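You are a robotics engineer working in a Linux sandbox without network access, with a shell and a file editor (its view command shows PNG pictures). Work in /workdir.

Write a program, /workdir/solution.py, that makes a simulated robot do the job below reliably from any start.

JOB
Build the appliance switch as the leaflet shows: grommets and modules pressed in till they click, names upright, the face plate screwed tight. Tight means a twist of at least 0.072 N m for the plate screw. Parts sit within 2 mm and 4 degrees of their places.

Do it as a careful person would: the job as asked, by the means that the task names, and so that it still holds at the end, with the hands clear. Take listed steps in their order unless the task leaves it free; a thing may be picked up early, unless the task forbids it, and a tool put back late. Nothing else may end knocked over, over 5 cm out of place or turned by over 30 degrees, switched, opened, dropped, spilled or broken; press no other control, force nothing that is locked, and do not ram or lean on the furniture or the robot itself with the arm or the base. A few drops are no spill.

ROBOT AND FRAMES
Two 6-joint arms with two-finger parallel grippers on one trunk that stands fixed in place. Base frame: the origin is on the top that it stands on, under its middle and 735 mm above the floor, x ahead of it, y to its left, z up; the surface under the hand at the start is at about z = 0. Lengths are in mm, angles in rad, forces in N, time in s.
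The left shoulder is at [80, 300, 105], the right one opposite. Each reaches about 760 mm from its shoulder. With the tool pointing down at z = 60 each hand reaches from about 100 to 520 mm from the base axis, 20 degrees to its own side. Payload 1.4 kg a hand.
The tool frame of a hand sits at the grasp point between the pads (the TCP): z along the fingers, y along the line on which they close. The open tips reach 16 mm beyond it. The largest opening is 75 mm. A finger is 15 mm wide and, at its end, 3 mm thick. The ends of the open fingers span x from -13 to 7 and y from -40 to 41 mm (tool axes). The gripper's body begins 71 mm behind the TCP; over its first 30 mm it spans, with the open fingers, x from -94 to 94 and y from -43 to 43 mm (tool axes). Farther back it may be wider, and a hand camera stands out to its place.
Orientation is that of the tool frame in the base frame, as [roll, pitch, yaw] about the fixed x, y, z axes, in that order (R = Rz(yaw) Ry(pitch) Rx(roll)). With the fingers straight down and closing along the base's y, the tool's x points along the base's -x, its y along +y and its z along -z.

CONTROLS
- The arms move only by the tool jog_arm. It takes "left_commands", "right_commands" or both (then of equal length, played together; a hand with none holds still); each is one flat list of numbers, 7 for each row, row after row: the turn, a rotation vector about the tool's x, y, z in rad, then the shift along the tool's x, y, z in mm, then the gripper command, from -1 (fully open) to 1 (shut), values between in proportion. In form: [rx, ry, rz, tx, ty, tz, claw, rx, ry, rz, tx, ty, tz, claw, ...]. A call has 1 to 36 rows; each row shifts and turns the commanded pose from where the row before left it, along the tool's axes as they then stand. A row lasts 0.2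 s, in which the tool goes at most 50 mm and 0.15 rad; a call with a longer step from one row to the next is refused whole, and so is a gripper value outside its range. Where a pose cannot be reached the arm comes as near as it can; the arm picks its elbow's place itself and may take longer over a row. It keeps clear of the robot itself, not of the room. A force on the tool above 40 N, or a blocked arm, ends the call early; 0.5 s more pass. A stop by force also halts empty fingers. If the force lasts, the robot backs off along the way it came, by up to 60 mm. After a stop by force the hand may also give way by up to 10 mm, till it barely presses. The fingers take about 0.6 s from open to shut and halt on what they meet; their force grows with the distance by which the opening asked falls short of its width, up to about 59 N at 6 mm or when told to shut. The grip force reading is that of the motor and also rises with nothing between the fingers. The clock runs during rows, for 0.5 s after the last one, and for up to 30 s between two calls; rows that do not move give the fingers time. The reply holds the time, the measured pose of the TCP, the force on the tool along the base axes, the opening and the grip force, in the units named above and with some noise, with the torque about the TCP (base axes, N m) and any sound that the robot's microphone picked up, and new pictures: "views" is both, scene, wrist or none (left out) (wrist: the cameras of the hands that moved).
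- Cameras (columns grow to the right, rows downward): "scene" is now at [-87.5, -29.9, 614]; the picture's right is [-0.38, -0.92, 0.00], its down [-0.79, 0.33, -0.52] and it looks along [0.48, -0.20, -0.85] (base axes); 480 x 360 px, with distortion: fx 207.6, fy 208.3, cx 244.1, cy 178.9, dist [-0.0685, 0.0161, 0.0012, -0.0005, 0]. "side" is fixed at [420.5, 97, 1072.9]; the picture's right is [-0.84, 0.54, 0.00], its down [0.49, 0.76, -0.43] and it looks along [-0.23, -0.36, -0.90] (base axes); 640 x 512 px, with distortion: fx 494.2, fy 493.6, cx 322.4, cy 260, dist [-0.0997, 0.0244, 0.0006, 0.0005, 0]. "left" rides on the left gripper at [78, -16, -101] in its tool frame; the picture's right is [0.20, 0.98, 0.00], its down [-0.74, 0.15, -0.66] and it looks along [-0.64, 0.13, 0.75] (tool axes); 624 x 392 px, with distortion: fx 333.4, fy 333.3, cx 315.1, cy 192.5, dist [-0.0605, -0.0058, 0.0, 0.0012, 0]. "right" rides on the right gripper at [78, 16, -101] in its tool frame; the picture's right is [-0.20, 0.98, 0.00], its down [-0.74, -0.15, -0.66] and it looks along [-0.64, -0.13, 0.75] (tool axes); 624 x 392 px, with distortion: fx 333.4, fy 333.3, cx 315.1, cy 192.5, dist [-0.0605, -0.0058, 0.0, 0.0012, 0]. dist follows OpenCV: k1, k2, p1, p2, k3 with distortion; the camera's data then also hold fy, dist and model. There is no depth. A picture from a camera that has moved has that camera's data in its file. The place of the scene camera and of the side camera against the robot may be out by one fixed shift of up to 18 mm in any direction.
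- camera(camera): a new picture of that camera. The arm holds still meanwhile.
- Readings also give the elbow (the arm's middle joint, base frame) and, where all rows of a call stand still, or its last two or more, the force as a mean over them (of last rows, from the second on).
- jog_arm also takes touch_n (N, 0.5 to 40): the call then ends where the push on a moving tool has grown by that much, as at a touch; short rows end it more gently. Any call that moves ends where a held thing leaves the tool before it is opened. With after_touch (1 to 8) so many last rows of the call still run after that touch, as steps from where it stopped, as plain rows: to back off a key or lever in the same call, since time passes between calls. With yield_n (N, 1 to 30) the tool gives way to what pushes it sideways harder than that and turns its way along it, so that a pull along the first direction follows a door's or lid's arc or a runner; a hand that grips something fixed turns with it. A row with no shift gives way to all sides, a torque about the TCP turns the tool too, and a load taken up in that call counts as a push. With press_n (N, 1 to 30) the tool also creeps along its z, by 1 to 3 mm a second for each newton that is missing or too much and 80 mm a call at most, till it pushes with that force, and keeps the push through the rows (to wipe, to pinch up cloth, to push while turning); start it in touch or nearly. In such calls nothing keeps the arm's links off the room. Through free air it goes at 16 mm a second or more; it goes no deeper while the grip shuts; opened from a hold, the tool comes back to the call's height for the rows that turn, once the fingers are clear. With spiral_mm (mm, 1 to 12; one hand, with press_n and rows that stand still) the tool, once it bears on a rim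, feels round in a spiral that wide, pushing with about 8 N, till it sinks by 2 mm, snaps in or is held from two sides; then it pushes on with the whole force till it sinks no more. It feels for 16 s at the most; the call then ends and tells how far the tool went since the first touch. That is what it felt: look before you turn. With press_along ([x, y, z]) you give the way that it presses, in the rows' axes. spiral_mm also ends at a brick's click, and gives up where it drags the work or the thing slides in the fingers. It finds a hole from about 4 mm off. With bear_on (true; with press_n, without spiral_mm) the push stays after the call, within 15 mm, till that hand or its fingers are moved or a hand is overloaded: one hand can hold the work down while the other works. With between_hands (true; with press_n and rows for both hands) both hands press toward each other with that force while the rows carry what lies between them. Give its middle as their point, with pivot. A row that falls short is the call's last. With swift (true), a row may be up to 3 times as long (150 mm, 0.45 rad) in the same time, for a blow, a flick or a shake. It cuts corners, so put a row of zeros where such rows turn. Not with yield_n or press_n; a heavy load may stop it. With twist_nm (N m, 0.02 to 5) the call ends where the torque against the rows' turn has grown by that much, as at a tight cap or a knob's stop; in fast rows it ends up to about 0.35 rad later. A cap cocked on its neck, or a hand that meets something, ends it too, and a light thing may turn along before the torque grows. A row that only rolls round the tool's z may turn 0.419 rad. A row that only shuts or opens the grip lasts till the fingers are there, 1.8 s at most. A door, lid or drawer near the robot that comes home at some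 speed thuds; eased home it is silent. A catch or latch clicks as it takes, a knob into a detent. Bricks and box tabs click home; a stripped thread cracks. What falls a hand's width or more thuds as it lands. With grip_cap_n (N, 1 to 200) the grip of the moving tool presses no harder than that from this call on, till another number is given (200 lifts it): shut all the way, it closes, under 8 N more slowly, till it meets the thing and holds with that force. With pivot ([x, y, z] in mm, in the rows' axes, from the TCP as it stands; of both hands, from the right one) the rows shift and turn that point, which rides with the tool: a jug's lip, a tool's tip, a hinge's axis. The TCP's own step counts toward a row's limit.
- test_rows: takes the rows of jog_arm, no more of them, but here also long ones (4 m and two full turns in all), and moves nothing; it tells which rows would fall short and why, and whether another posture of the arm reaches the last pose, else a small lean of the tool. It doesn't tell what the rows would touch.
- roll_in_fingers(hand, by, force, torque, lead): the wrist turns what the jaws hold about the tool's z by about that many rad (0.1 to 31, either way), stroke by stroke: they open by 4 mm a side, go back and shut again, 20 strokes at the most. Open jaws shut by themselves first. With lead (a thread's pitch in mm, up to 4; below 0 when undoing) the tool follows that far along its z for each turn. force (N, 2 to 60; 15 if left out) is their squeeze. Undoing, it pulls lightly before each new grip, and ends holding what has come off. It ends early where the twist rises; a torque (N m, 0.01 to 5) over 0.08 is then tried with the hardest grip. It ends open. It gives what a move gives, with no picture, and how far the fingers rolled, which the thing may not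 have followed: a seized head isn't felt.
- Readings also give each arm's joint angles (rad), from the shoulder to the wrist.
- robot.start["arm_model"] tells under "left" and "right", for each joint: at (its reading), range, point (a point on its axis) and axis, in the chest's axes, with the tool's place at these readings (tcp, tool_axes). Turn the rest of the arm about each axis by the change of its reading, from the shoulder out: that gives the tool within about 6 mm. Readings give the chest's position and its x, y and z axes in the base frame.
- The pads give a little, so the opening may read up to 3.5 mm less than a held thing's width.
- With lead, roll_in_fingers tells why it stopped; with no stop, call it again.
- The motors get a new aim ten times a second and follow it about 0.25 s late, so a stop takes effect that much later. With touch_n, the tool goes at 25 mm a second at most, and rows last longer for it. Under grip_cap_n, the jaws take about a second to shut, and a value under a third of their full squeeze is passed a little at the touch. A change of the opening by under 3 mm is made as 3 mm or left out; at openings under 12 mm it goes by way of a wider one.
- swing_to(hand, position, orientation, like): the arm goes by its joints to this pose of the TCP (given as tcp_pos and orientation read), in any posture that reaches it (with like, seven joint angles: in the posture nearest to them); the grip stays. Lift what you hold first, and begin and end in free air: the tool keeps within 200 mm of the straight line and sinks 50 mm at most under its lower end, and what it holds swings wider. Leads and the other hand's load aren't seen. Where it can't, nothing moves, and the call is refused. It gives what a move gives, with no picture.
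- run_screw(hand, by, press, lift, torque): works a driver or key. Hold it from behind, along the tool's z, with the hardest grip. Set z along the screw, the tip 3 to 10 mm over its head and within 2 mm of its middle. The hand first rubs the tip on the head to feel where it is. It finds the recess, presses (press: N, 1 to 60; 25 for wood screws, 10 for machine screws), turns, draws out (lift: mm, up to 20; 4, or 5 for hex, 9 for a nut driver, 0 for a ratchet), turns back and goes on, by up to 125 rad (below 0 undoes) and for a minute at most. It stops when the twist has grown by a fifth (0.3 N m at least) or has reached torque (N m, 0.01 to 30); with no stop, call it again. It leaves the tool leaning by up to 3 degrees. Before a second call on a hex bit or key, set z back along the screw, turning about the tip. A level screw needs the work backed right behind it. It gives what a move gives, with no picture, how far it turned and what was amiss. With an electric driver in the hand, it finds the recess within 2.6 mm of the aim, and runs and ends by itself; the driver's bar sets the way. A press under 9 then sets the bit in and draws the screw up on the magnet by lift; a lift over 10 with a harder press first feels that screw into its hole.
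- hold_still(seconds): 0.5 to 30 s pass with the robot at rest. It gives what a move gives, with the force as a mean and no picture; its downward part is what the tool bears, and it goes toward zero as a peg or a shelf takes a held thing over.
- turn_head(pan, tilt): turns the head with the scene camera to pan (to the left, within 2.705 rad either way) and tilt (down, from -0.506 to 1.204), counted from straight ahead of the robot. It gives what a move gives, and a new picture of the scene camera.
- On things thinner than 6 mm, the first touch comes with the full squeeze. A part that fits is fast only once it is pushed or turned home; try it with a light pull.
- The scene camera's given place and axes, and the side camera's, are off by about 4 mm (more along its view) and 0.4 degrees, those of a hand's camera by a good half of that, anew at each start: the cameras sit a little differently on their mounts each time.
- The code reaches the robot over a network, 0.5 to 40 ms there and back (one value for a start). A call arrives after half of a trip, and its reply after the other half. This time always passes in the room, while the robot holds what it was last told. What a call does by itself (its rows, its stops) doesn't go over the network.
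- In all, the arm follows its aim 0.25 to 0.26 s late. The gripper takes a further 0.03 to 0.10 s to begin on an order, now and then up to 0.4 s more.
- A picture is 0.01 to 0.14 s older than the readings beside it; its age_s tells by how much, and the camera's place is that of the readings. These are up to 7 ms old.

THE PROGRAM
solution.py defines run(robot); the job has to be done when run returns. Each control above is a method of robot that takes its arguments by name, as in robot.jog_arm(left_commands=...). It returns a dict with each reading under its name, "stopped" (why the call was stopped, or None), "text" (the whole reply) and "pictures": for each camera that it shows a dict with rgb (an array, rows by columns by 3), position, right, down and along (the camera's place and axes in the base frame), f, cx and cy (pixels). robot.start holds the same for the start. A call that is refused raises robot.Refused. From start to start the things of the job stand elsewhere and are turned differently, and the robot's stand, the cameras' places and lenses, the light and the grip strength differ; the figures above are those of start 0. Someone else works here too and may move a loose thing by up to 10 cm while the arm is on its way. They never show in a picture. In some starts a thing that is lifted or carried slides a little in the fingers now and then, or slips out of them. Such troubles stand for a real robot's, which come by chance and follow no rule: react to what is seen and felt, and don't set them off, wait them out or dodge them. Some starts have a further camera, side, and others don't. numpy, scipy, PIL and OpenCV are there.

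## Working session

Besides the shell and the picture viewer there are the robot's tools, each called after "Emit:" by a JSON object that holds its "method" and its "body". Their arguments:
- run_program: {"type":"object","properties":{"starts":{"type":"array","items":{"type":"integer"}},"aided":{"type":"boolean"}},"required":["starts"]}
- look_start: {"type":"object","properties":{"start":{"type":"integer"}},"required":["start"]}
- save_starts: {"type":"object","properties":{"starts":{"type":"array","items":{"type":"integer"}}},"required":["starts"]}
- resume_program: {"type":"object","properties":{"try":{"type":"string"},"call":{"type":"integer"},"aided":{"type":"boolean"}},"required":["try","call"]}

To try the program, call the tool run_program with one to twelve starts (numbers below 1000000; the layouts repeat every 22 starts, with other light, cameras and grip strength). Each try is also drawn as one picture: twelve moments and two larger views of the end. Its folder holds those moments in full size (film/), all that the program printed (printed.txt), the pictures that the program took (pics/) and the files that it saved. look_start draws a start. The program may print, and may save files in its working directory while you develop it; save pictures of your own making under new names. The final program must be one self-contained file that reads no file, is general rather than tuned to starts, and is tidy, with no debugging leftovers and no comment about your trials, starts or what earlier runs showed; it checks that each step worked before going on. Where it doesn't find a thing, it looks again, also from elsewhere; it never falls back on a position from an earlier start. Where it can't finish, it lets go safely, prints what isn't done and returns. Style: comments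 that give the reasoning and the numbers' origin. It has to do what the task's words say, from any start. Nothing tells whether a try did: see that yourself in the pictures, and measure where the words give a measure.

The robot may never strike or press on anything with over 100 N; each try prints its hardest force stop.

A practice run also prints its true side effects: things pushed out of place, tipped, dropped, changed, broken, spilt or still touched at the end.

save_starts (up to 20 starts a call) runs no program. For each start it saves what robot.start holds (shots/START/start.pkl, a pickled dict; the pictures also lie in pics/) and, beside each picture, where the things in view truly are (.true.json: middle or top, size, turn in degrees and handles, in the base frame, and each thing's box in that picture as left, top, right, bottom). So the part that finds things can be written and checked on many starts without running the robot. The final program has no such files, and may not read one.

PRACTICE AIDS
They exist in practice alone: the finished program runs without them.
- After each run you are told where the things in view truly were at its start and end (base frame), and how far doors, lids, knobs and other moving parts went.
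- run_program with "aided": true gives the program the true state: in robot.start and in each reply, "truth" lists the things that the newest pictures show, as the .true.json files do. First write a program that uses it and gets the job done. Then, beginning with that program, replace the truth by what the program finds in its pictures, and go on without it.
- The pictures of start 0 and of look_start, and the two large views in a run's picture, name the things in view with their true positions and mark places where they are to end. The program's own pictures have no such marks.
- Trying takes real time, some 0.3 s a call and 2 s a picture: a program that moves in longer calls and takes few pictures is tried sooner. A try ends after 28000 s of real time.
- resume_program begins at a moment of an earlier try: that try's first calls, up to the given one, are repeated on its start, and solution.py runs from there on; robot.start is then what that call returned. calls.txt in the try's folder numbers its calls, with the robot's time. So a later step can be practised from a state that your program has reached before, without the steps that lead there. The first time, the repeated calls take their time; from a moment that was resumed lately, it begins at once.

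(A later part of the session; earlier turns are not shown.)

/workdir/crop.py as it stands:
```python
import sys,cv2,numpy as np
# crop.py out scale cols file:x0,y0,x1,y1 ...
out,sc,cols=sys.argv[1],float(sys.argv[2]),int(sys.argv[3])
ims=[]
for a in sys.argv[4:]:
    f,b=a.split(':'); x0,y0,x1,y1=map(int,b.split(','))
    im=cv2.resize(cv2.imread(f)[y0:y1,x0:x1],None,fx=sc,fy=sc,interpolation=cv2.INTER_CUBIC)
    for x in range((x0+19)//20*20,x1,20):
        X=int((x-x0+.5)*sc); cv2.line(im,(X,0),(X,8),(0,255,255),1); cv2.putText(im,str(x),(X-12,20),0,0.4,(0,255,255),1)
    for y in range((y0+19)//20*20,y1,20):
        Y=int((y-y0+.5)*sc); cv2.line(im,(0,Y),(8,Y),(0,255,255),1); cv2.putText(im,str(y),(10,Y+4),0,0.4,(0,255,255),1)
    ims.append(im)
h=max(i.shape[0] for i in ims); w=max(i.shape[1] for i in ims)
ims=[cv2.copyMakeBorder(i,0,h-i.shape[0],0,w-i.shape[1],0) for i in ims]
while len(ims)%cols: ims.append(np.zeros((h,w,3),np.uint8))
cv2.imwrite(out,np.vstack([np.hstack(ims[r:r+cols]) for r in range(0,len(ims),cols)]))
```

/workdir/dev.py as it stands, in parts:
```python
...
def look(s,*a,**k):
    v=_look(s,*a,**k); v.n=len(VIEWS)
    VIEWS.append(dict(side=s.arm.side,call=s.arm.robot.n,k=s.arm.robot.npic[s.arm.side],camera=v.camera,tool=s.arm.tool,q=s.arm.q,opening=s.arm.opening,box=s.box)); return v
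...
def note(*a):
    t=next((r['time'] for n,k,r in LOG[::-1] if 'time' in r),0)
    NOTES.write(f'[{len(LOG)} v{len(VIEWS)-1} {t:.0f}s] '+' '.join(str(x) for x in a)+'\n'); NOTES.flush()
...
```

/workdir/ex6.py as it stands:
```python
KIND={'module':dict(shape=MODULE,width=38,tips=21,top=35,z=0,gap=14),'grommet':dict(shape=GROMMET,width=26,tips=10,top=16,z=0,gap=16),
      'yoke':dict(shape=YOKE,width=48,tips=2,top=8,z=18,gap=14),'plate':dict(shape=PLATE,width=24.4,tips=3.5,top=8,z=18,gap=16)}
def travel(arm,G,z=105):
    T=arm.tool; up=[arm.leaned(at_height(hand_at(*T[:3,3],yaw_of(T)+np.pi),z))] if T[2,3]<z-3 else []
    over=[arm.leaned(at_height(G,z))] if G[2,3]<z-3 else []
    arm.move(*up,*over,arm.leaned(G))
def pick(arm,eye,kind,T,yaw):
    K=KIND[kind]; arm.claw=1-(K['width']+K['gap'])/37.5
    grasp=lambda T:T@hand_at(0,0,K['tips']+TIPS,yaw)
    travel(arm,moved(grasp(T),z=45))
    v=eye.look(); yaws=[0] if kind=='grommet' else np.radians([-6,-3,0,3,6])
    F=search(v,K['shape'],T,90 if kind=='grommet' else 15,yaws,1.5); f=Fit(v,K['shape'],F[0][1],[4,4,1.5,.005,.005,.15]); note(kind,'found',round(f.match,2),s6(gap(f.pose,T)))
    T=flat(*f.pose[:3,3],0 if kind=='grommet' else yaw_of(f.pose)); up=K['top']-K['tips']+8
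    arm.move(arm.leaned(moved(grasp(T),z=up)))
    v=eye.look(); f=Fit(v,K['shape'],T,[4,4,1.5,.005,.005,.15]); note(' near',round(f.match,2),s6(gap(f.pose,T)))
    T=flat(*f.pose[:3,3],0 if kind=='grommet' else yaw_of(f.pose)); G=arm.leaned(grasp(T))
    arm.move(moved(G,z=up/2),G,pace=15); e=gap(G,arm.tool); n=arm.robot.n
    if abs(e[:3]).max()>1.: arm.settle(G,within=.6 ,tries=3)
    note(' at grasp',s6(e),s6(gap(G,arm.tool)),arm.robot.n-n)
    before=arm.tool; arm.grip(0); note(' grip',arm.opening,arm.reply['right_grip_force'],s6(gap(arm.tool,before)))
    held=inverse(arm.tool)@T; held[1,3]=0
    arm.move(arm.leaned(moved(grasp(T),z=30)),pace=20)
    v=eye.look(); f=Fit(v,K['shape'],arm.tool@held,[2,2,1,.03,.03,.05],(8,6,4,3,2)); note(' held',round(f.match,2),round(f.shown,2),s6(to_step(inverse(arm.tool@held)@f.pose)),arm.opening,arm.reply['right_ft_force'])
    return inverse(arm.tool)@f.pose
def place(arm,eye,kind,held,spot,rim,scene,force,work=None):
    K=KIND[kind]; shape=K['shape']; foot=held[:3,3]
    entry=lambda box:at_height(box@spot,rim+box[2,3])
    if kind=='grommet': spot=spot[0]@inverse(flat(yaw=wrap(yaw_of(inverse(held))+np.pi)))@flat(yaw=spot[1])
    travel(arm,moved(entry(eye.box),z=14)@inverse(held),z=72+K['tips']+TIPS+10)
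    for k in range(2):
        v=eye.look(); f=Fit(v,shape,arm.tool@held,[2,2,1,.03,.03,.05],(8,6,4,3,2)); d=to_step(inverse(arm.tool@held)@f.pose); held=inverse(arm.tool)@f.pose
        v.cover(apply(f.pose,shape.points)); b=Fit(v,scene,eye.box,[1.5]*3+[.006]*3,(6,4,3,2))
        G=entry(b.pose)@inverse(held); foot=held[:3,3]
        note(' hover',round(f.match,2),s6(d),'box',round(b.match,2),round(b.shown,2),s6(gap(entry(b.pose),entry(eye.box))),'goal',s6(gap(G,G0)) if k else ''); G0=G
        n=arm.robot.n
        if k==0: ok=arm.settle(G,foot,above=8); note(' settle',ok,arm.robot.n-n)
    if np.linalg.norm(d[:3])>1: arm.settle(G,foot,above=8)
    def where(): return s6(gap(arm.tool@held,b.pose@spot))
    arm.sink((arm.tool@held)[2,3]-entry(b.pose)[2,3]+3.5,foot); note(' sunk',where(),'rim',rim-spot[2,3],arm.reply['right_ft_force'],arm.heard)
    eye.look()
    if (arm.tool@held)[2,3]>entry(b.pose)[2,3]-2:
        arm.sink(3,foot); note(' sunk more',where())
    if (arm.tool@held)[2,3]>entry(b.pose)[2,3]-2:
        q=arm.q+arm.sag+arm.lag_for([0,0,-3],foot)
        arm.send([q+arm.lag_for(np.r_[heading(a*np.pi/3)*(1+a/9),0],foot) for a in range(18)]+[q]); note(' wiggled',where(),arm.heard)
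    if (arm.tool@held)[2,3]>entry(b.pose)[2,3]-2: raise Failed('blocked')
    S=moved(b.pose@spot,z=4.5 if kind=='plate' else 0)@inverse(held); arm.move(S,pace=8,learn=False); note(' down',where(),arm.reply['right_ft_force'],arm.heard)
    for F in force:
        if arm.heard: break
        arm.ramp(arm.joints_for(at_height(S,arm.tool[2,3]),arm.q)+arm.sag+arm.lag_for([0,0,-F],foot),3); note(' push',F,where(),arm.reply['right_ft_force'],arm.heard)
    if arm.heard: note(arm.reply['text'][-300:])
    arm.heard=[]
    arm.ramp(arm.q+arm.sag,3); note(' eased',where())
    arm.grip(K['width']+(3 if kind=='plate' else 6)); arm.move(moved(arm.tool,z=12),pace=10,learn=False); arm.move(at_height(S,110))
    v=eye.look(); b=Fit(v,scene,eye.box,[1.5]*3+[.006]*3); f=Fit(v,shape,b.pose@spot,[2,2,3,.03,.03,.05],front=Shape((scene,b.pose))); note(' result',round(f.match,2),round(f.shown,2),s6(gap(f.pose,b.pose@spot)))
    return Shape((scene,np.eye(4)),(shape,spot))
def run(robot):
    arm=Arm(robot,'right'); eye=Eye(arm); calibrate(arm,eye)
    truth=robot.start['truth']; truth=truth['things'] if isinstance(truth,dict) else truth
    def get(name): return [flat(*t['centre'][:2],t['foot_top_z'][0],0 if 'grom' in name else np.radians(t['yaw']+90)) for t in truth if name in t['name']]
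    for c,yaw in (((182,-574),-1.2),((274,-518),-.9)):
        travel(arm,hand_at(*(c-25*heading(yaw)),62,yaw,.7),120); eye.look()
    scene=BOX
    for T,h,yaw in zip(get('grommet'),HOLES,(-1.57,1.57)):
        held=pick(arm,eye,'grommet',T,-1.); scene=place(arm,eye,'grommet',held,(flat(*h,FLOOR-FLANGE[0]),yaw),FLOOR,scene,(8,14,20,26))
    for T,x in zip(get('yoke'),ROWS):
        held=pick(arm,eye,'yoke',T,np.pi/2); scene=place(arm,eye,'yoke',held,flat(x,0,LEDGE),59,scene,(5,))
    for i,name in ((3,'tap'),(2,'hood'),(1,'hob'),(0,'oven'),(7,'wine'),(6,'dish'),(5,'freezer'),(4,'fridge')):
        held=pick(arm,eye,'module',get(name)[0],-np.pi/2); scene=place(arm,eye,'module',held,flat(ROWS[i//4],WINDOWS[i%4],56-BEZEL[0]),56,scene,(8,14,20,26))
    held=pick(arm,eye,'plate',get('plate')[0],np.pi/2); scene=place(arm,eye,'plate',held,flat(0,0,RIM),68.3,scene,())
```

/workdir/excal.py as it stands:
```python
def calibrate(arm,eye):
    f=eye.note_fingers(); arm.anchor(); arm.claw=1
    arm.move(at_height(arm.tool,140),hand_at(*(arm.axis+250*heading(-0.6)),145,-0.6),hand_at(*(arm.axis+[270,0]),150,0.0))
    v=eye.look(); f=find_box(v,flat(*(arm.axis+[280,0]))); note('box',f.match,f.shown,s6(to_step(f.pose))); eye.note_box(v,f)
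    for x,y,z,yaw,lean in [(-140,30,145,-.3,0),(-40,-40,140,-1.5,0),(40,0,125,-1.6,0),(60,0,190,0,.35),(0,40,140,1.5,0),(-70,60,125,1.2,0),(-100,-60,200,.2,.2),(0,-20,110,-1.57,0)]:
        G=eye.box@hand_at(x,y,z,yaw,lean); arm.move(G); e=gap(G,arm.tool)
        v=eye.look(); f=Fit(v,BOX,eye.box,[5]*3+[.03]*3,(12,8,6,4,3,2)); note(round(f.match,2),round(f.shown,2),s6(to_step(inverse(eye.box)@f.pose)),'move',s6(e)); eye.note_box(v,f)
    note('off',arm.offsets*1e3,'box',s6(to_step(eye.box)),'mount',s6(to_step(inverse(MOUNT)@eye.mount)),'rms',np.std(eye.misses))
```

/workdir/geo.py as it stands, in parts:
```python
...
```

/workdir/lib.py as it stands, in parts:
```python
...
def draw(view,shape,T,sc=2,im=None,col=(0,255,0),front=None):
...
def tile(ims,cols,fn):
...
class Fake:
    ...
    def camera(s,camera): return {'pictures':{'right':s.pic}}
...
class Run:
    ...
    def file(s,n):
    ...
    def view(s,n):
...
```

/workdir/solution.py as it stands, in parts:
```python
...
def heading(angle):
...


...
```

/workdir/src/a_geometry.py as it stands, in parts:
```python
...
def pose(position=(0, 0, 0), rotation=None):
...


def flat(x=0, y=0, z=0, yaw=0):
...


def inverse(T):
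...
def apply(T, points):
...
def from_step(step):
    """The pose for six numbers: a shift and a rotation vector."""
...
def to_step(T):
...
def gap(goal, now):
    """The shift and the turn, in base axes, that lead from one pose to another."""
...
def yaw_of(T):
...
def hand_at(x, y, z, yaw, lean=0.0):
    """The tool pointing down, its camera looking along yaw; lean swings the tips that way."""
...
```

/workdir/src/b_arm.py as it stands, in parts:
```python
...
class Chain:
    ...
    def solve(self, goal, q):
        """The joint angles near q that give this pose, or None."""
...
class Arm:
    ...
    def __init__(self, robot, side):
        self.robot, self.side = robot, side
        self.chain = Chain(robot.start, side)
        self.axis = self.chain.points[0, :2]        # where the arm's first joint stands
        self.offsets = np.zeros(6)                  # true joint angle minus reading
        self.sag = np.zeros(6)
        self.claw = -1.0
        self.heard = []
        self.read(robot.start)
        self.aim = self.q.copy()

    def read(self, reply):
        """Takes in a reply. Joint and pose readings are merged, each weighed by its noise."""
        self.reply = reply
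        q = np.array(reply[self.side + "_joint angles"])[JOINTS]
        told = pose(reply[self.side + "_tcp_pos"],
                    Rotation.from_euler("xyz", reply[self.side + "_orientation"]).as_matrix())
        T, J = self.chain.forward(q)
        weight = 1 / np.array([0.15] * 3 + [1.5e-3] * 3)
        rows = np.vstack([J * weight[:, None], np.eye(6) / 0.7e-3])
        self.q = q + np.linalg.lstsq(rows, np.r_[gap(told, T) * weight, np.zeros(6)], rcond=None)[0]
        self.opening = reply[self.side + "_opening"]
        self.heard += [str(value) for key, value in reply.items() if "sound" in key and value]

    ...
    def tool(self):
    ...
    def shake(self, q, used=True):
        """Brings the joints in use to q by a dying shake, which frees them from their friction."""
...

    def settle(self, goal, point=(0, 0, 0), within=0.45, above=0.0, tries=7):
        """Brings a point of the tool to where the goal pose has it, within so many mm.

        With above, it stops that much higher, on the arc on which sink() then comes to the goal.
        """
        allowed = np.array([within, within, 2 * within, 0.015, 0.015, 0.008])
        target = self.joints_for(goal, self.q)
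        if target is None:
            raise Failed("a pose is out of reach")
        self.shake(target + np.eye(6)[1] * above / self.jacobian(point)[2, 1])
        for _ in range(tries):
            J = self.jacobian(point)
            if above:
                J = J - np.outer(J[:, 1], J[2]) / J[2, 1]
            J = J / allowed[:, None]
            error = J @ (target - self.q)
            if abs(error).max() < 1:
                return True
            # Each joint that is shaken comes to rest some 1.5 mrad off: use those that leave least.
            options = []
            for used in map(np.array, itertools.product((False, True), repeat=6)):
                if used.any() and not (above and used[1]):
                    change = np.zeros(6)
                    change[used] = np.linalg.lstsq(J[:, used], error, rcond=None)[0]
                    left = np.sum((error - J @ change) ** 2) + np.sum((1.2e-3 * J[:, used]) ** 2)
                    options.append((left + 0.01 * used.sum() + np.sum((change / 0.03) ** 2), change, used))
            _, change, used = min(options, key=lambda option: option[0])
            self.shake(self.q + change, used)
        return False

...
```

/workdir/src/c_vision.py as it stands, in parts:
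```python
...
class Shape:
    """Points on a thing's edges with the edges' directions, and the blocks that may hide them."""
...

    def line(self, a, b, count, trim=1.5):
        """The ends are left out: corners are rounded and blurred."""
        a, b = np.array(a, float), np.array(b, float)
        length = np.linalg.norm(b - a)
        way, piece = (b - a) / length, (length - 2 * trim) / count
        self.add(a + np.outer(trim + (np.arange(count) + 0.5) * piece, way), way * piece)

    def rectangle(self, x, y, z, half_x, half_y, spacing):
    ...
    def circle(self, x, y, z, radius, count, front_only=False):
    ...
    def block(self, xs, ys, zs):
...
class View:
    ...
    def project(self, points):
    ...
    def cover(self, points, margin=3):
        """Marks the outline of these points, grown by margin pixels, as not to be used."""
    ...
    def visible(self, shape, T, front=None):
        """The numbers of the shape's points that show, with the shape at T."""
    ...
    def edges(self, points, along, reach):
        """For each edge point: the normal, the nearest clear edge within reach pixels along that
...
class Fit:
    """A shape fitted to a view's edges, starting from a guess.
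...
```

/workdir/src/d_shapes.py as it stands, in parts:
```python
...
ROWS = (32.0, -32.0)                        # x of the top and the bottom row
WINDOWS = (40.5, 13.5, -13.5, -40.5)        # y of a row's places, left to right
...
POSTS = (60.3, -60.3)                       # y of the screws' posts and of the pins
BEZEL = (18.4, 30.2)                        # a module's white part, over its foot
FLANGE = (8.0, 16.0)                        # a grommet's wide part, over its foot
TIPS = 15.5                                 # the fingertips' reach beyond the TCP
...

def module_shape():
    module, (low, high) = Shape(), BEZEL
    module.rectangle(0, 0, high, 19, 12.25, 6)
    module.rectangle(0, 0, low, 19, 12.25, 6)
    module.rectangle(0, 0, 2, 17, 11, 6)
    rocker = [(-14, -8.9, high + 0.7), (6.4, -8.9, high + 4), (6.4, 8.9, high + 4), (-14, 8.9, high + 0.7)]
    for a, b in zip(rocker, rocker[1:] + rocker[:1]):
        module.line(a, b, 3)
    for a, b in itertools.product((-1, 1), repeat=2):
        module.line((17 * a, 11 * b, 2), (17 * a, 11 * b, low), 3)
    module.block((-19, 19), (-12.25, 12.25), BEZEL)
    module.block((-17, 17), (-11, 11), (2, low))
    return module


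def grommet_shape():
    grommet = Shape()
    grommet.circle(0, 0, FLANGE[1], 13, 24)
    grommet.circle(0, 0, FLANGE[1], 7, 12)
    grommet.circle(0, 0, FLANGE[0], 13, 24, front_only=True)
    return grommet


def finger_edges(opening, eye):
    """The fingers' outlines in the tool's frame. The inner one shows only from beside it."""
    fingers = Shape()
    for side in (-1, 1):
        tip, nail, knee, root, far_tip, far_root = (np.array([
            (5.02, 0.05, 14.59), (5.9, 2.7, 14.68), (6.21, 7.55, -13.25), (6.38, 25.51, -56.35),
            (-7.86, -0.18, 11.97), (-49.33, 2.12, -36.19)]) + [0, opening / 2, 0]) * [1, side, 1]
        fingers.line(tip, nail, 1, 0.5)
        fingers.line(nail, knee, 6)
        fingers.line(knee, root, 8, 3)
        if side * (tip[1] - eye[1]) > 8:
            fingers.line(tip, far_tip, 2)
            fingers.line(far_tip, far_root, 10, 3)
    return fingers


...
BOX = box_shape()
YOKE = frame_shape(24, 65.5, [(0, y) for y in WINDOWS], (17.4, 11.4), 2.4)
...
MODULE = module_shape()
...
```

```bash
cd /workdir; python - <<'E'
from lib import *
R=Run('012')
ims=[]
for n in (9,10,15,17,41,43,45,len(R.views)-3,len(R.views)-1):
    im=cv2.imread(R.file(n)); cv2.putText(im,str(n),(5,20),0,.7,(0,0,255),2); ims.append(im[:300])
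tile(ims,3,'v/a.png')
E
```

```text
(no output)
```

View /workdir/v/a.png

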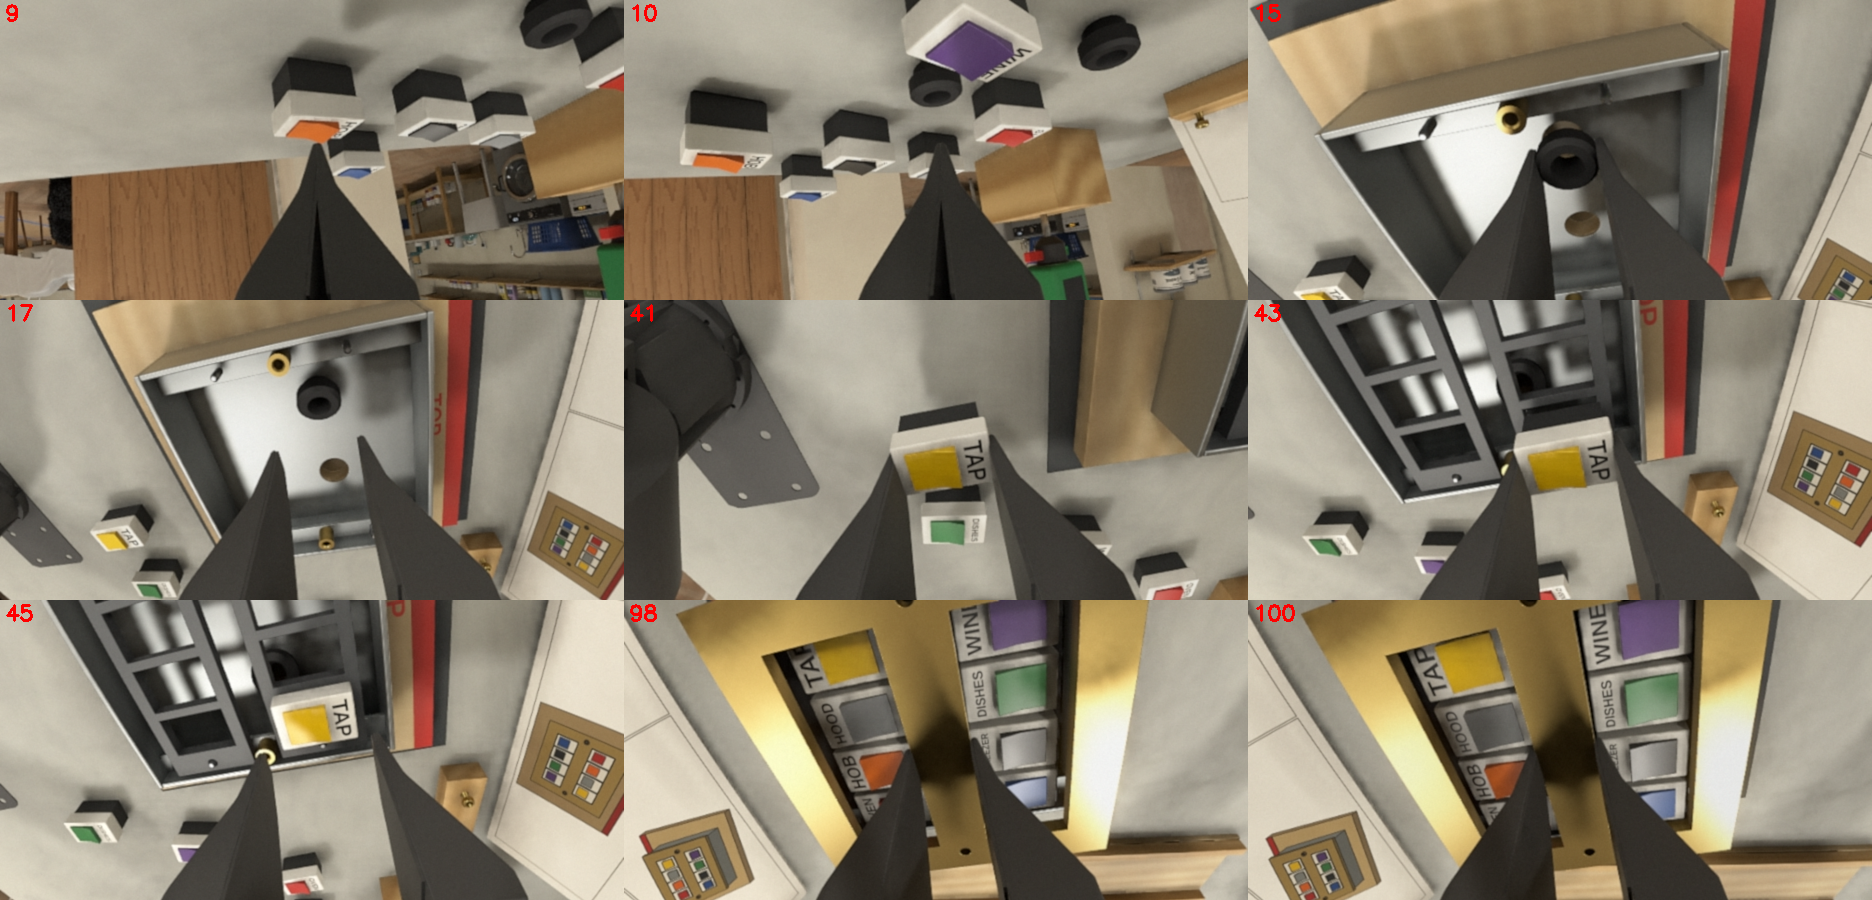

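```bash
cd /workdir; python - <<'E'
from lib import *
R=Run('012'); f=R.file
os.system(f"python crop.py v/a.png 4.5 4 {f(9)}:262,45,372,155 {f(10)}:435,0,535,90 {f(13)}:270,90,370,200 {f(41)}:258,92,378,202")
E
```

```text
(no output)
```

View /workdir/v/a.png

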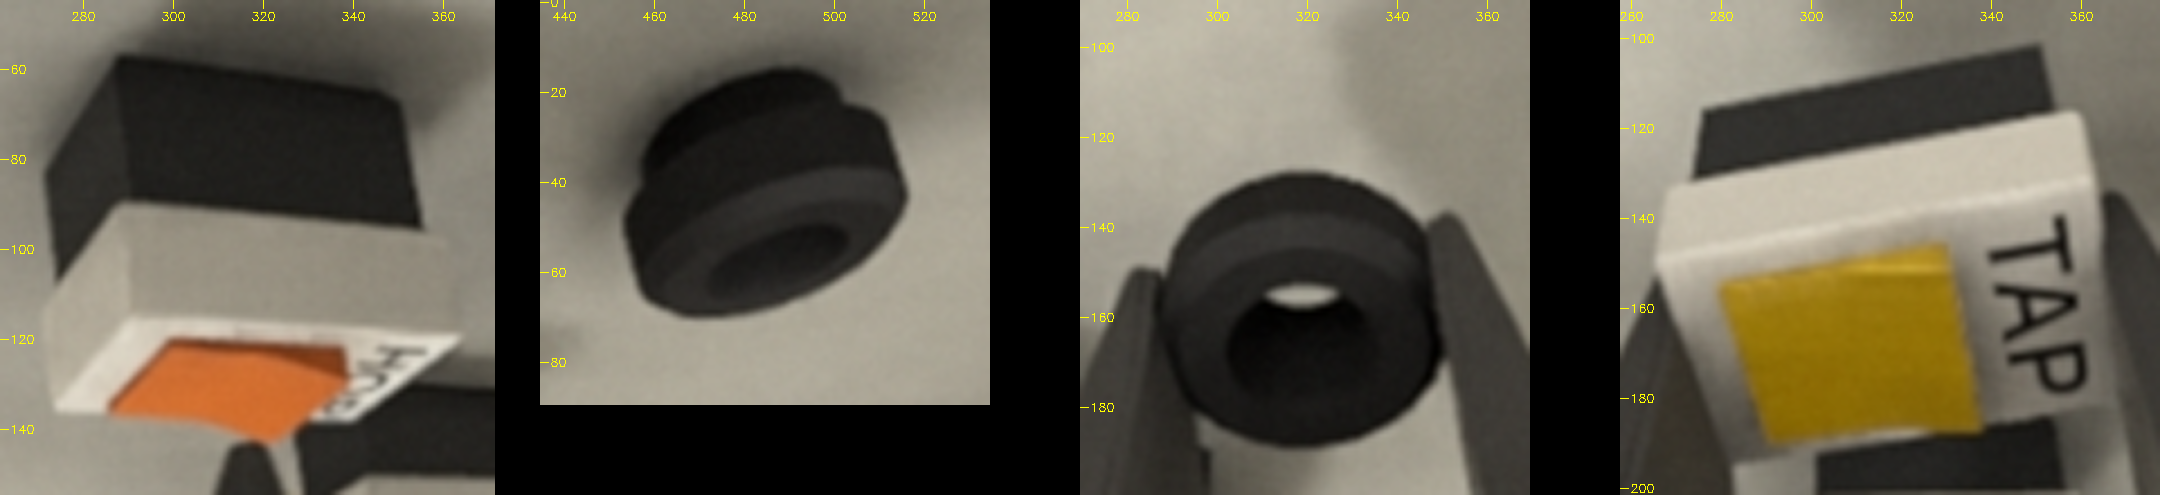

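```bash
cd /workdir; cat >> lib.py <<'E'
def bundle(obs,mk,d,free,rounds=(3,2,2,1.5)):
    """obs: list of [view, guess, spread, front]; mk(d)->Shape"""
    d=dict(d); Ts=[o[1] for o in obs]
    for reach in rounds:
        sh=mk(d); ms=[]
        for o,T in zip(obs,Ts):
            i=o[0].visible(sh,T,o[3]); ms.append((i,*o[0].edges(apply(T,sh.points[i]),sh.along[i]@T[:3,:3].T,reach)))
        for it in range(3):
            sh=mk(d); shs=[mk({**d,k:d[k]+.01}) for k in free]; nf=len(free); N=nf+6*len(obs); A=1e-3*np.eye(N); b=np.zeros(N); rs=[]
            for k,(o,T,(i,n,m,c)) in enumerate(zip(obs,Ts,ms)):
                f=lambda T,P:((o[0].project(apply(T,P[i]))-m)*n).sum(1)
                r=f(T,sh.points); J=np.zeros((len(r),nf+6)); ix=np.r_[:nf,nf+6*k:nf+6*k+6]
                for a,s2 in enumerate(shs): J[:,a]=(f(T,s2.points)-r)/.01
                for a,e in enumerate([.01]*3+[1e-4]*3): J[:,nf+a]=(f(T@from_step(np.eye(6)[a]*e),sh.points)-r)/e
                w=np.clip((c-.015)/.08,0,1)/(1+(r/(.2*reach))**2)/.16; A[np.ix_(ix,ix)]+=J.T@(J*w[:,None]); b[ix]+=J.T@(w*r); rs.append((i,r))
                p=1/np.square(o[2]); A[ix[nf:],ix[nf:]]+=p; b[ix[nf:]]+=p*to_step(inverse(o[1])@T)
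            x=-np.linalg.solve(A,b)
            for a,k in enumerate(free): d[k]+=x[a]
            Ts=[T@from_step(x[nf+6*k:nf+6*k+6]) for k,T in enumerate(Ts)]
    print({k:round(float(d[k]),2) for k in free},'median miss',np.median(abs(np.concatenate([r for i,r in rs]))).round(2))
    return d,Ts
def sheet(obs,Ts,sh,fn,sc,size,cols,n):
    ims=[]
    for o,T in list(zip(obs,Ts))[::max(1,len(obs)//n)][:n]:
        im=draw(o[0],sh,T,sc,front=o[3]); c=o[0].project(apply(T,sh.points)).mean(0)*sc; ims.append(cv2.getRectSubPix(im,size,(round(c[0]),round(c[1]))))
    tile(ims,cols,fn)
def s6(d): return (np.asarray(d)*[1,1,1,1e3,1e3,1e3]).round(1)
E
cat > t3.py <<'E'
from lib import *
import re
R=Run('012'); truth=json.load(open('shots/0/pics/000_scene.true.json'))['things']
N=[(int(m[1]),m[2]) for l in open(R.d+'/notes.txt') if (m:=re.match(r'\[\d+ v(\d+) \d+s\] (.*)',l))]
kind=None; V={}
for n,t in N:
    if 'found' in t: kind=t.split()[0]
    for w in('found','near','held','hover','result'):
        if w in t.split()[:2]: V.setdefault((kind,w),[]).append(n)
def module(d):
    g=type('o',(),d); s=Shape()
    s.rectangle(0,0,g.z2,g.tx,g.wy,6); s.rectangle(0,0,g.z1,19,g.wy,6); s.rectangle(0,0,0,g.bx,g.by,6)
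    for a,b in itertools.product((-1,1),repeat=2): s.line((g.bx*a,g.by*b,0),(g.bx*a,g.by*b,g.z1),3)
    for a in(-1,1): s.line((g.r0,a*g.ry,g.z2+g.h0),(g.rm,a*g.ry,g.z2+g.h0),2,1); s.line((g.rm,a*g.ry,g.z2+g.h0),(g.r1,a*g.ry,g.z2+g.h1),2,1)
    s.line((g.r0,-g.ry,g.z2+g.h0),(g.r0,g.ry,g.z2+g.h0),3); s.line((g.r1,-g.ry,g.z2+g.h1),(g.r1,g.ry,g.z2+g.h1),3)
    s.block((-19,19),(-g.wy,g.wy),(g.z1,g.z2)); s.block((-g.bx,g.bx),(-g.by,g.by),(0,g.z1)); return s
def grommet(d):
    g=type('o',(),d); s=Shape()
    s.circle(0,0,16,g.rt,24); s.circle(0,0,16,g.ri,12); s.circle(0,0,g.z2,g.r,24); s.circle(0,0,g.z1,g.r,24,True); s.circle(0,0,0,g.rs,16,True)
    for a in range(4): s.blocks.append((flat(0,0,(g.z1+16)/2,a*np.pi/8),np.array([8.3,8.3,(16-g.z1)/2]))); s.blocks.append((flat(0,0,(g.z1+g.z2)/2,a*np.pi/8),np.array([9.2,9.2,(g.z2-g.z1)/2])))
    return s
for kind,mk,d,tips in (('module',module,dict(z2=28.5,z1=16.5,tx=19,wy=12.2,bx=17,by=11,r0=-14,rm=-4,r1=6.4,ry=8.9,h0=1.5,h1=4.5),21),('grommet',grommet,dict(rt=11.3,ri=6.5,z2=14,z1=7,r=13,rs=10),7)):
    sh=mk(d); obs=[]
    for n in [9,10]+V[kind,'found']+V[kind,'near']:
        v=R.view(n)
        for t in truth:
            if kind not in t['name']: continue
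            T=flat(*t['centre'][:2],0,np.radians(t['yaw']+90))
            if np.linalg.norm(T[:3,3]-v.camera[:3,3])>215: continue
            f=Fit(v,sh,T,[3,3,2,.008,.008,.03],(6,5,4,3,2))
            if f.match>(.75 if kind=='module' else .5) and f.shown>.8: obs.append([v,flat(*f.pose[:3,3],yaw_of(f.pose)),[3,3,5,.006,.006,.03],None,n])
    k=len(obs)
    for n in V[kind,'held']:
        v=R.view(n); T=v.tool@inverse(hand_at(0,0,tips+TIPS,-np.pi/2)); f=Fit(v,sh,T,[2,2,2,.01,.01,.01],(8,6,4,3,2)); obs.append([v,f.pose,[2,2,2,.015,.015,.02],None,n])
    d,Ts=bundle(obs,mk,d,[x for x in d if x!='r'])
    print(kind,k,'z',np.array([T[2,3] for T in Ts[:k]]).round(1),'views',[o[4] for o in obs[:k]][:8]); print(' tilt',np.mean([s6(to_step(inverse(o[1])@T)) for o,T in zip(obs[:k],Ts)],0))
    print(' held',np.array([s6(to_step(inverse(o[0].tool)@T@hand_at(0,0,0,-np.pi/2))) for o,T in zip(obs[k:],Ts[k:])]))
    sheet(obs,Ts,mk(d),f'v/{kind}.png',3,(330,330),5,5)
tile([cv2.imread('v/module.png'),cv2.imread('v/grommet.png')],1,'v/a.png')
E
python t3.py
```

```text
{'z2': 28.14, 'z1': 16.71, 'tx': 19.14, 'wy': 12.35, 'bx': 17.18, 'by': 10.81, 'r0': -14.07, 'rm': -3.47, 'r1': 6.17, 'ry': 9.37, 'h0': 1.55, 'h1': 4.9} median miss 0.12
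module 10 z [ 4.1  0.   2.  -0.2  0.1  0.8  2.3  2.2  0.5  0.8] views [10, 39, 53, 67, 74, 40, 47, 47]
 tilt [-0.22  0.18 -0.37 -1.57  0.46  2.19]
 held [[  0.   -0.4  34.9   6.5  -1.3  -1.1]
 [  4.3  -0.5  31.9   2.1   6.9  -3.8]
 [  0.9  -0.3  35.1  -3.7   9.5  -6.7]
 [ -1.2  -0.1  34.5  -7.8  -3.7   1.8]
 [  0.   -0.1  34.1  -7.6  -8.9  -6. ]
 [  0.3  -0.3  35.1   0.4  -7.9  -4.1]
 [  1.5  -0.2  34.3  -4.8 -14.3  -7.6]
 [ -0.   -0.5  33.6   4.    4.7  -2.3]]
{'rt': 11.1, 'ri': 6.84, 'z2': 13.75, 'z1': 6.83, 'rs': 9.48} median miss 0.15
grommet 7 z [ 0.  -1.  -0.  -1.6 -1.1 -0.8 -1.1] views [9, 10, 10, 11, 18, 12, 12]
 tilt [ 0.09 -0.5  -0.49 -1.1   2.46  0.  ]
 held [[ -0.9  -0.3  22.    4.2  -5.8   0. ]
 [ -0.8  -0.2  20.5   6.4 -14.6   0. ]]
```

View /workdir/v/a.png

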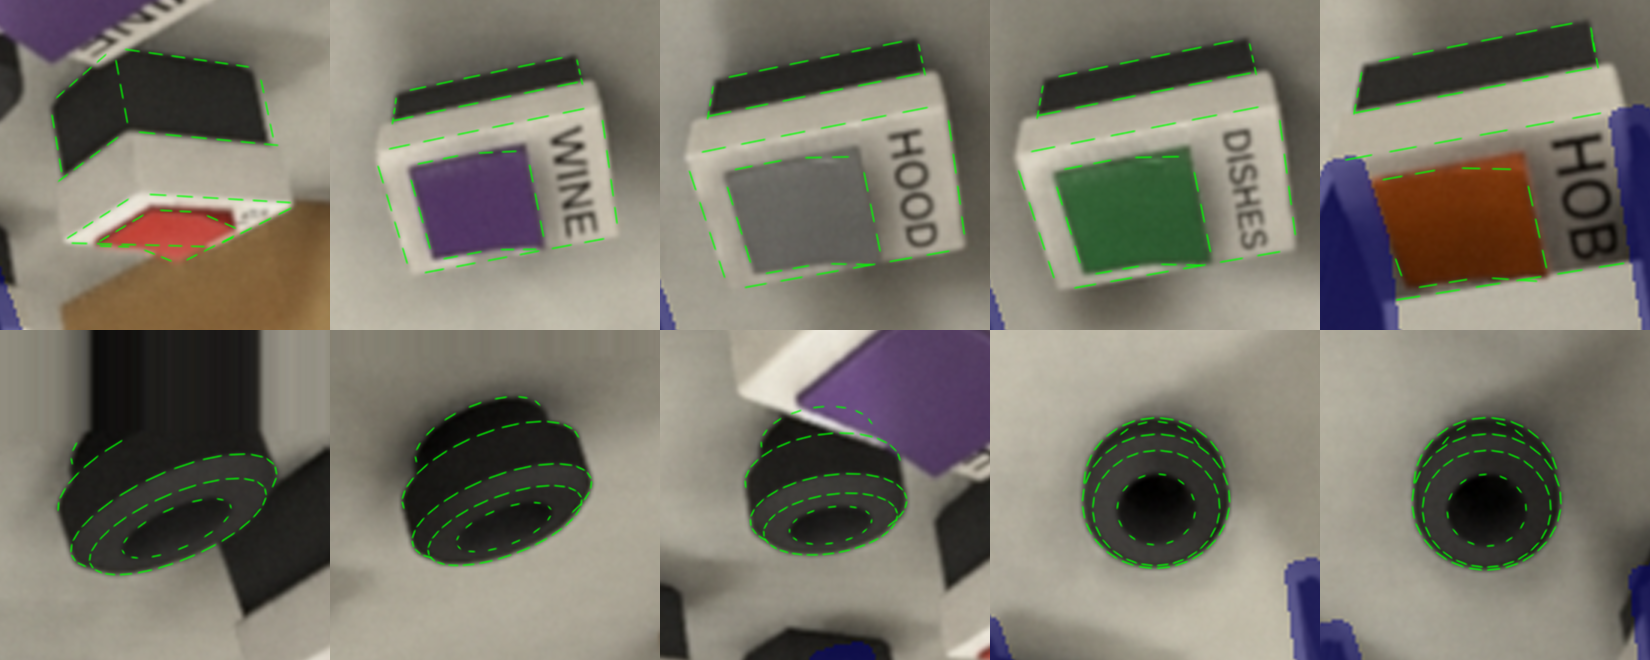

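```bash
cd /workdir; python - <<'E'
s=open('src/d_shapes.py').read()
s=s.replace("BEZEL = (18.4, 30.2) ","BEZEL = (17.0, 28.6) ").replace("FLANGE = (8.0, 16.0)","FLANGE = (7.0, 16.0)")
a=s.index("def module_shape"); b=s.index("def finger_edges")
s=s[:a]+'''def module_shape():
    module, (low, high) = Shape(), BEZEL
    for height in BEZEL:
        module.rectangle(0, 0, height, 19.05, 12.3, 6)
    module.rectangle(0, 0, 0, 17.1, 10.85, 6)
    for a, b in itertools.product((-1, 1), repeat=2):
        module.line((17.1 * a, 10.85 * b, 0), (17.1 * a, 10.85 * b, low), 3)
    # The rocker lies flat at first and then rises toward the name. On the side that faces the
    # camera its outline is where it meets the bezel, on the other side it is its upper edge.
    crest = [(-14, high + 1.5), (-3.5, high + 1.5), (6.2, high + 4.9)]
    for side in (-1, 1):
        module.line((-14, 9.1 * side, high), (6.2, 9.1 * side, high), 4, facing=(0, side, 0))
        for (x0, z0), (x1, z1) in zip(crest, crest[1:]):
            module.line((x0, 9.1 * side, z0), (x1, 9.1 * side, z1), 2, 1, facing=(0, -side, 0))
    for (x, z), side in ((crest[0], -1), (crest[2], 1)):
        module.line((x, -9.1, high), (x, 9.1, high), 3, facing=(side, 0, 0))
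        module.line((x, -9.1, z), (x, 9.1, z), 3, facing=(-side, 0, 0))
    module.block((-19.05, 19.05), (-12.3, 12.3), BEZEL)
    module.block((-17.1, 17.1), (-10.85, 10.85), (0, low))
    module.block((0, 6.2), (-9.1, 9.1), (high, high + 3.5))
    return module


def grommet_shape():
    grommet, (low, high) = Shape(), FLANGE
    grommet.circle(0, 0, high, 6.85, 12)                        # bore
    grommet.circle(0, 0, high, 11.1, 24)                        # top, chamfered
    grommet.circle(0, 0, 13.8, 13, 24)
    grommet.circle(0, 0, low, 13, 24, front_only=True)
    grommet.circle(0, 0, 0, 9.5, 16, front_only=True)           # stem
    for k, (radius, top) in itertools.product(range(4), ((11.7, high), (13, 13.8))):
        half = np.array([radius / np.sqrt(2)] * 2 + [(top - low) / 2])
        grommet.blocks.append((flat(0, 0, (top + low) / 2, k * np.pi / 8), half))
    return grommet


'''+s[b:]
open('src/d_shapes.py','w').write(s)
s=open('src/c_vision.py').read()
s=s.replace("def line(self, a, b, count, trim=1.5):","def line(self, a, b, count, trim=1.5, facing=(0, 0, 0)):").replace("way), way * piece)","way), way * piece, facing)")
open('src/c_vision.py','w').write(s)
E
cat > t4.py <<'E'
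from lib import *
import re
R=Run('012')
N=[(int(m[1]),int(m[2]),m[3]) for l in open(R.d+'/notes.txt') if (m:=re.match(r'\[(\d+) v(\d+) \d+s\] (.*)',l))]
M={m[0]:m for m in R.moves}
scene=Shape((BOX,np.eye(4)),(YOKE,flat(32,0,48)),(YOKE,flat(-32,0,48)))
order=[3,2,1,0,7,6,5,4]; k=-1; kind=None; ims=[]
for c,n,t in N:
    if 'found' in t: kind=t.split()[0]; k+=kind=='module'; out=[]
    if kind!='module' or k>5: continue
    spot=flat(ROWS[order[k]//4],WINDOWS[order[k]%4],39)
    w=t.split()[0]
    if w=='held':
        v=R.view(n); held=inverse(v.tool)@Fit(v,MODULE,v.tool@inverse(hand_at(0,0,35,-np.pi/2)),[3,3,2,.015,.015,.02],(10,8,6,4,3,2)).pose
    if w=='hover' or (w=='sunk' and 'more' not in t):
        v=R.view(n+(w=='sunk')); f=Fit(v,MODULE,v.tool@held,[1,1,1,.01,.01,.01],(4,3,2)); v.cover(apply(f.pose,MODULE.points)); b=Fit(v,scene,v.box,[1.5]*3+[.006]*3)
        print(k,w,s6(gap(f.pose,b.pose@spot)),'held change',s6(to_step(inverse(v.tool@held)@f.pose))[:3],'box',round(b.match,2),s6(gap(b.pose@spot,v.box@spot))[:3],('lag',((M[c][3]-M[c][4]-M[c][5])*1e3).round(0)) if w=='sunk' else '')
        if w=='sunk': ims.append(draw(R.view(n+1),scene,b.pose,3,draw(R.view(n+1),MODULE,f.pose,3),(0,0,255),Shape((MODULE,f.pose)))[150:650,700:1200])
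    if w=='result':
        v=R.view(n); sc2=Shape((scene,np.eye(4)),(MODULE,spot)); b=Fit(v,sc2,v.box,[1.5]*3+[.006]*3); f=Fit(v,MODULE,b.pose@spot,[2,2,3,.005,.005,.05],front=Shape((scene,b.pose))); print(k,'result',s6(gap(f.pose,b.pose@spot))); scene=sc2
tile(ims[:4],4,'v/a.png')
E
python t4.py | sed 's/  */ /g'
```

```text
0 hover [ 1. 4.2 31.3 26. 0.6 0.9] held change [0.1 0.2 0. ] box 0.85 [ 0.3 -0.1 -0.4] 
0 hover [ 1. 0.6 22.7 -1.9 -14.7 5.9] held change [-0. 0.1 0. ] box 0.83 [-0.3 -1.1 -0.2] 
0 sunk [ 0.1 1.2 17. 14.8 3.3 5.3] held change [-0. 0.6 0.2] box 0.81 [-0.4 -1.4 -0.3] ('lag', array([ 3., 17., -2., 2., 0., 2.]))
0 result [ 0.2 0.4 1.1 -0.8 -1.7 1. ]
1 hover [-2.4 -0. 34.4 -4.7 4.4 -3.8] held change [-0. 0.3 0.5] box 0.89 [-0. 0.3 -0.2] 
1 hover [ 1.6 0.6 28.2 -11.1 -32.5 3.6] held change [0.1 0.3 0.4] box 0.84 [-0.1 -0.5 -0. ] 
1 sunk [ 0.3 1.4 17.7 10.2 2.7 3.6] held change [0.2 0.8 0.6] box 0.84 [-0.3 -0.3 -0.4] ('lag', array([-2., 17., 0., 0., -1., -2.]))
1 result [ 0.2 0.6 0.9 -1.4 0.3 5.6]
2 hover [-1.3 1.2 36.3 15. -9.4 1. ] held change [0.2 0.6 1.1] box 0.85 [ 0.4 0. -0.4] 
2 hover [-0.9 0.4 22.6 31. 10.9 -2.9] held change [0. 0.2 0.4] box 0.84 [ 0.3 -1. 0.4] 
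2 sunk [ -0.9 1. 16.1 43.9 30.3 -11.1] held change [0.2 0.8 0.8] box 0.81 [-0.3 -0.4 0. ] ('lag', array([-2., 15., -0., 1., -1., -0.]))
2 result [ 0.5 -0.2 1. 1.6 1.9 9.7]
3 hover [-2.4 0.8 31.9 27.2 10.2 4.8] held change [-0.2 0.2 0. ] box 0.86 [0.4 0.6 0.3] 
3 hover [ 1.3 1.1 26.5 18.9 -29. -3.8] held change [-0. 0.4 0.2] box 0.87 [-0. -0.7 0.3] 
3 sunk [-0.3 0.9 16.5 19.9 5.4 -3.1] held change [-0.1 0.4 0.1] box 0.83 [ 0.4 -0.8 -0. ] ('lag', array([-1., 16., 0., 0., 1., -1.]))
3 result [ 0.5 0.4 1.1 -1.3 -0.8 6.2]
4 hover [ 0.2 -2. 33.1 25.8 -2.5 -5.6] held change [0.1 0.2 0.1] box 0.89 [0.2 0.3 0.2] 
4 hover [ 0.7 0.5 24.8 13.6 -26.2 5.8] held change [-0.1 0.1 -0. ] box 0.82 [-0.1 -1.1 0.1] 
4 sunk [-0.5 1.1 17.2 26.6 5.3 5.7] held change [0.1 0.6 0.4] box 0.79 [-0.3 -0.8 0.2] ('lag', array([ 3., 21., -2., 0., 1., 1.]))
4 result [ 0.3 -0.1 0.6 0.5 -1.3 0.1]
5 hover [ 0. -0.6 30.6 15.6 0.2 3.1] held change [0.1 0.3 0.4] box 0.79 [0.3 0.7 0.1] 
5 hover [ 0.3 1.3 24.9 11.8 -32.5 8.3] held change [0.1 0.4 0.6] box 0.77 [ 0.4 -0.6 0.5] 
5 sunk [-0.8 1.7 17.9 14. -2.8 9.3] held change [0.3 0.6 0.9] box 0.73 [-0. -0.3 0.4] ('lag', array([ 3., 18., 1., -1., 1., 3.]))
5 result [ 0.1 -0.1 0.2 1. -1.7 -4.2]
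```

View /workdir/v/a.png

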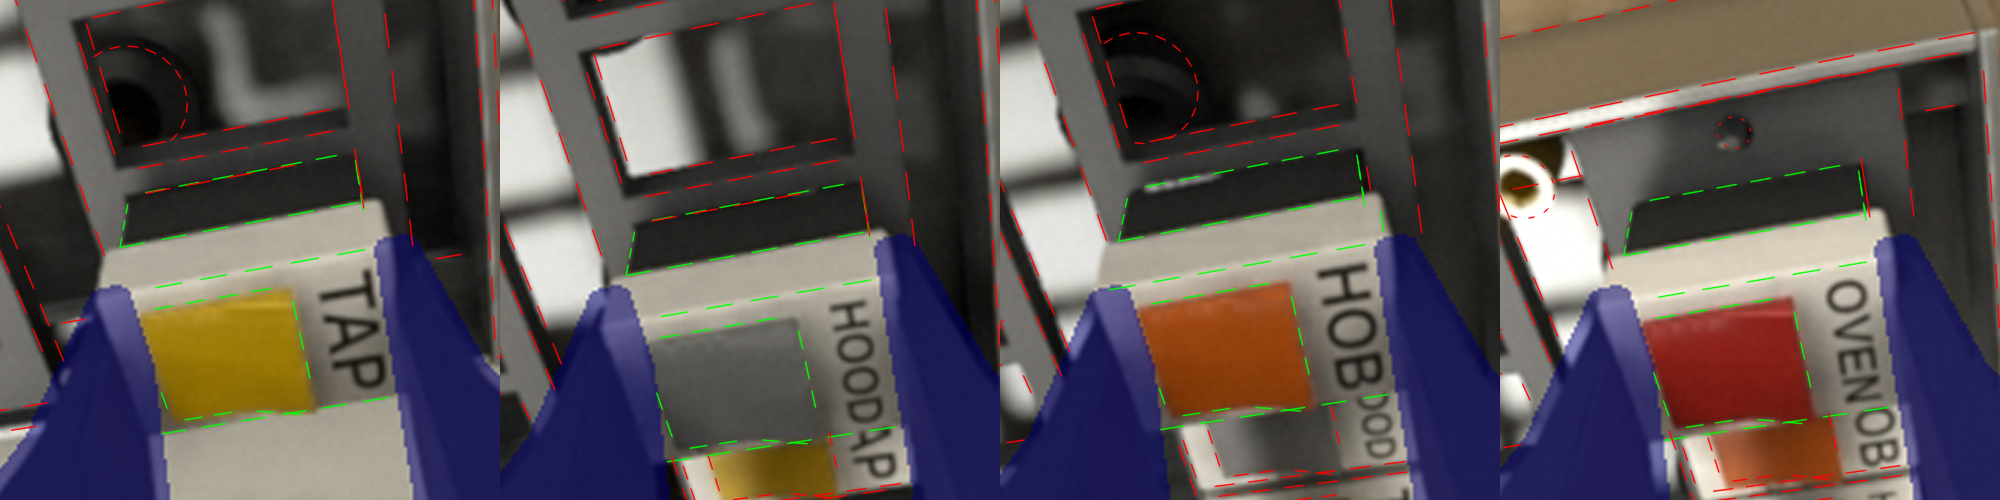

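```bash
cd /workdir; python - <<'E'
s=open('src/b_arm.py').read()
s=s.replace('''        self.heard += [str(value) for key, value in reply.items() if "sound" in key and value]''','''        self.heard += str(reply.get("heard", ""))''').replace("self.heard = []","self.heard = \"\"")
s=s.replace("within=0.45, above=0.0, tries=7):","within=0.45, above=0.0, tries=7, afresh=True):").replace("        self.shake(target + np.eye(6)[1]","        if afresh:\n            self.shake(target + np.eye(6)[1]")
open('src/b_arm.py','w').write(s)
s=open('ex6.py').read()
s=s.replace("tips=21,top=35","tips=22.5,top=34").replace("tips=10,top=16","tips=9.5,top=16").replace("arm.heard=[]","arm.heard=''")
a=s.index("    for k in range(2):\n        v=eye.look(); f=Fit(v,shape"); b=s.index("    def where()")
s=s[:a]+'''    for k in range(4):
        v=eye.look(); f=Fit(v,shape,arm.tool@held,[2,2,1,.03,.03,.05],(8,6,4,3,2)); d=to_step(inverse(arm.tool@held)@f.pose)
        if np.linalg.norm(d[:3])>1.2: held=inverse(arm.tool)@f.pose
        v.cover(apply(f.pose,shape.points)); b=Fit(v,scene,eye.box,[1.5]*3+[.006]*3,(6,4,3,2))
        G=entry(b.pose)@inverse(held); foot=held[:3,3]
        note(' hover',round(f.match,2),s6(d),'box',round(b.match,2),round(b.shown,2),s6(gap(entry(b.pose),entry(eye.box))),'goal',s6(gap(G,G0)) if k else ''); G0=G
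        n=arm.robot.n
        ok=arm.settle(G,foot,above=8,afresh=k==0); note(' settle',ok,arm.robot.n-n)
        if arm.robot.n==n or k==2: break
'''+s[b:]
s=s.replace("+3.5,foot)","+4.5,foot)").replace("(8,14,20,26)","(10,15,19,23,27,31,35)").replace("    if arm.heard: note(arm.reply['text'][-300:])\n","")
s=s.replace("""    for c,yaw in (((182,-574),-1.2),((274,-518),-.9)):
        travel(arm,hand_at(*(c-25*heading(yaw)),62,yaw,.7),120); eye.look()
""","    pickle.dump((arm.offsets,eye.mount,eye.box,eye.sightings),open('cal.pkl','wb'))\n")
s=s.replace("    eye.look()\n    if (arm.tool@held)","    if (arm.tool@held)").replace("68.3,scene","68,scene")
open('ex6.py','w').write(s)
E
cat src/*.py excal.py ex6.py dev.py > solution.py
```

```text
(no output)
```

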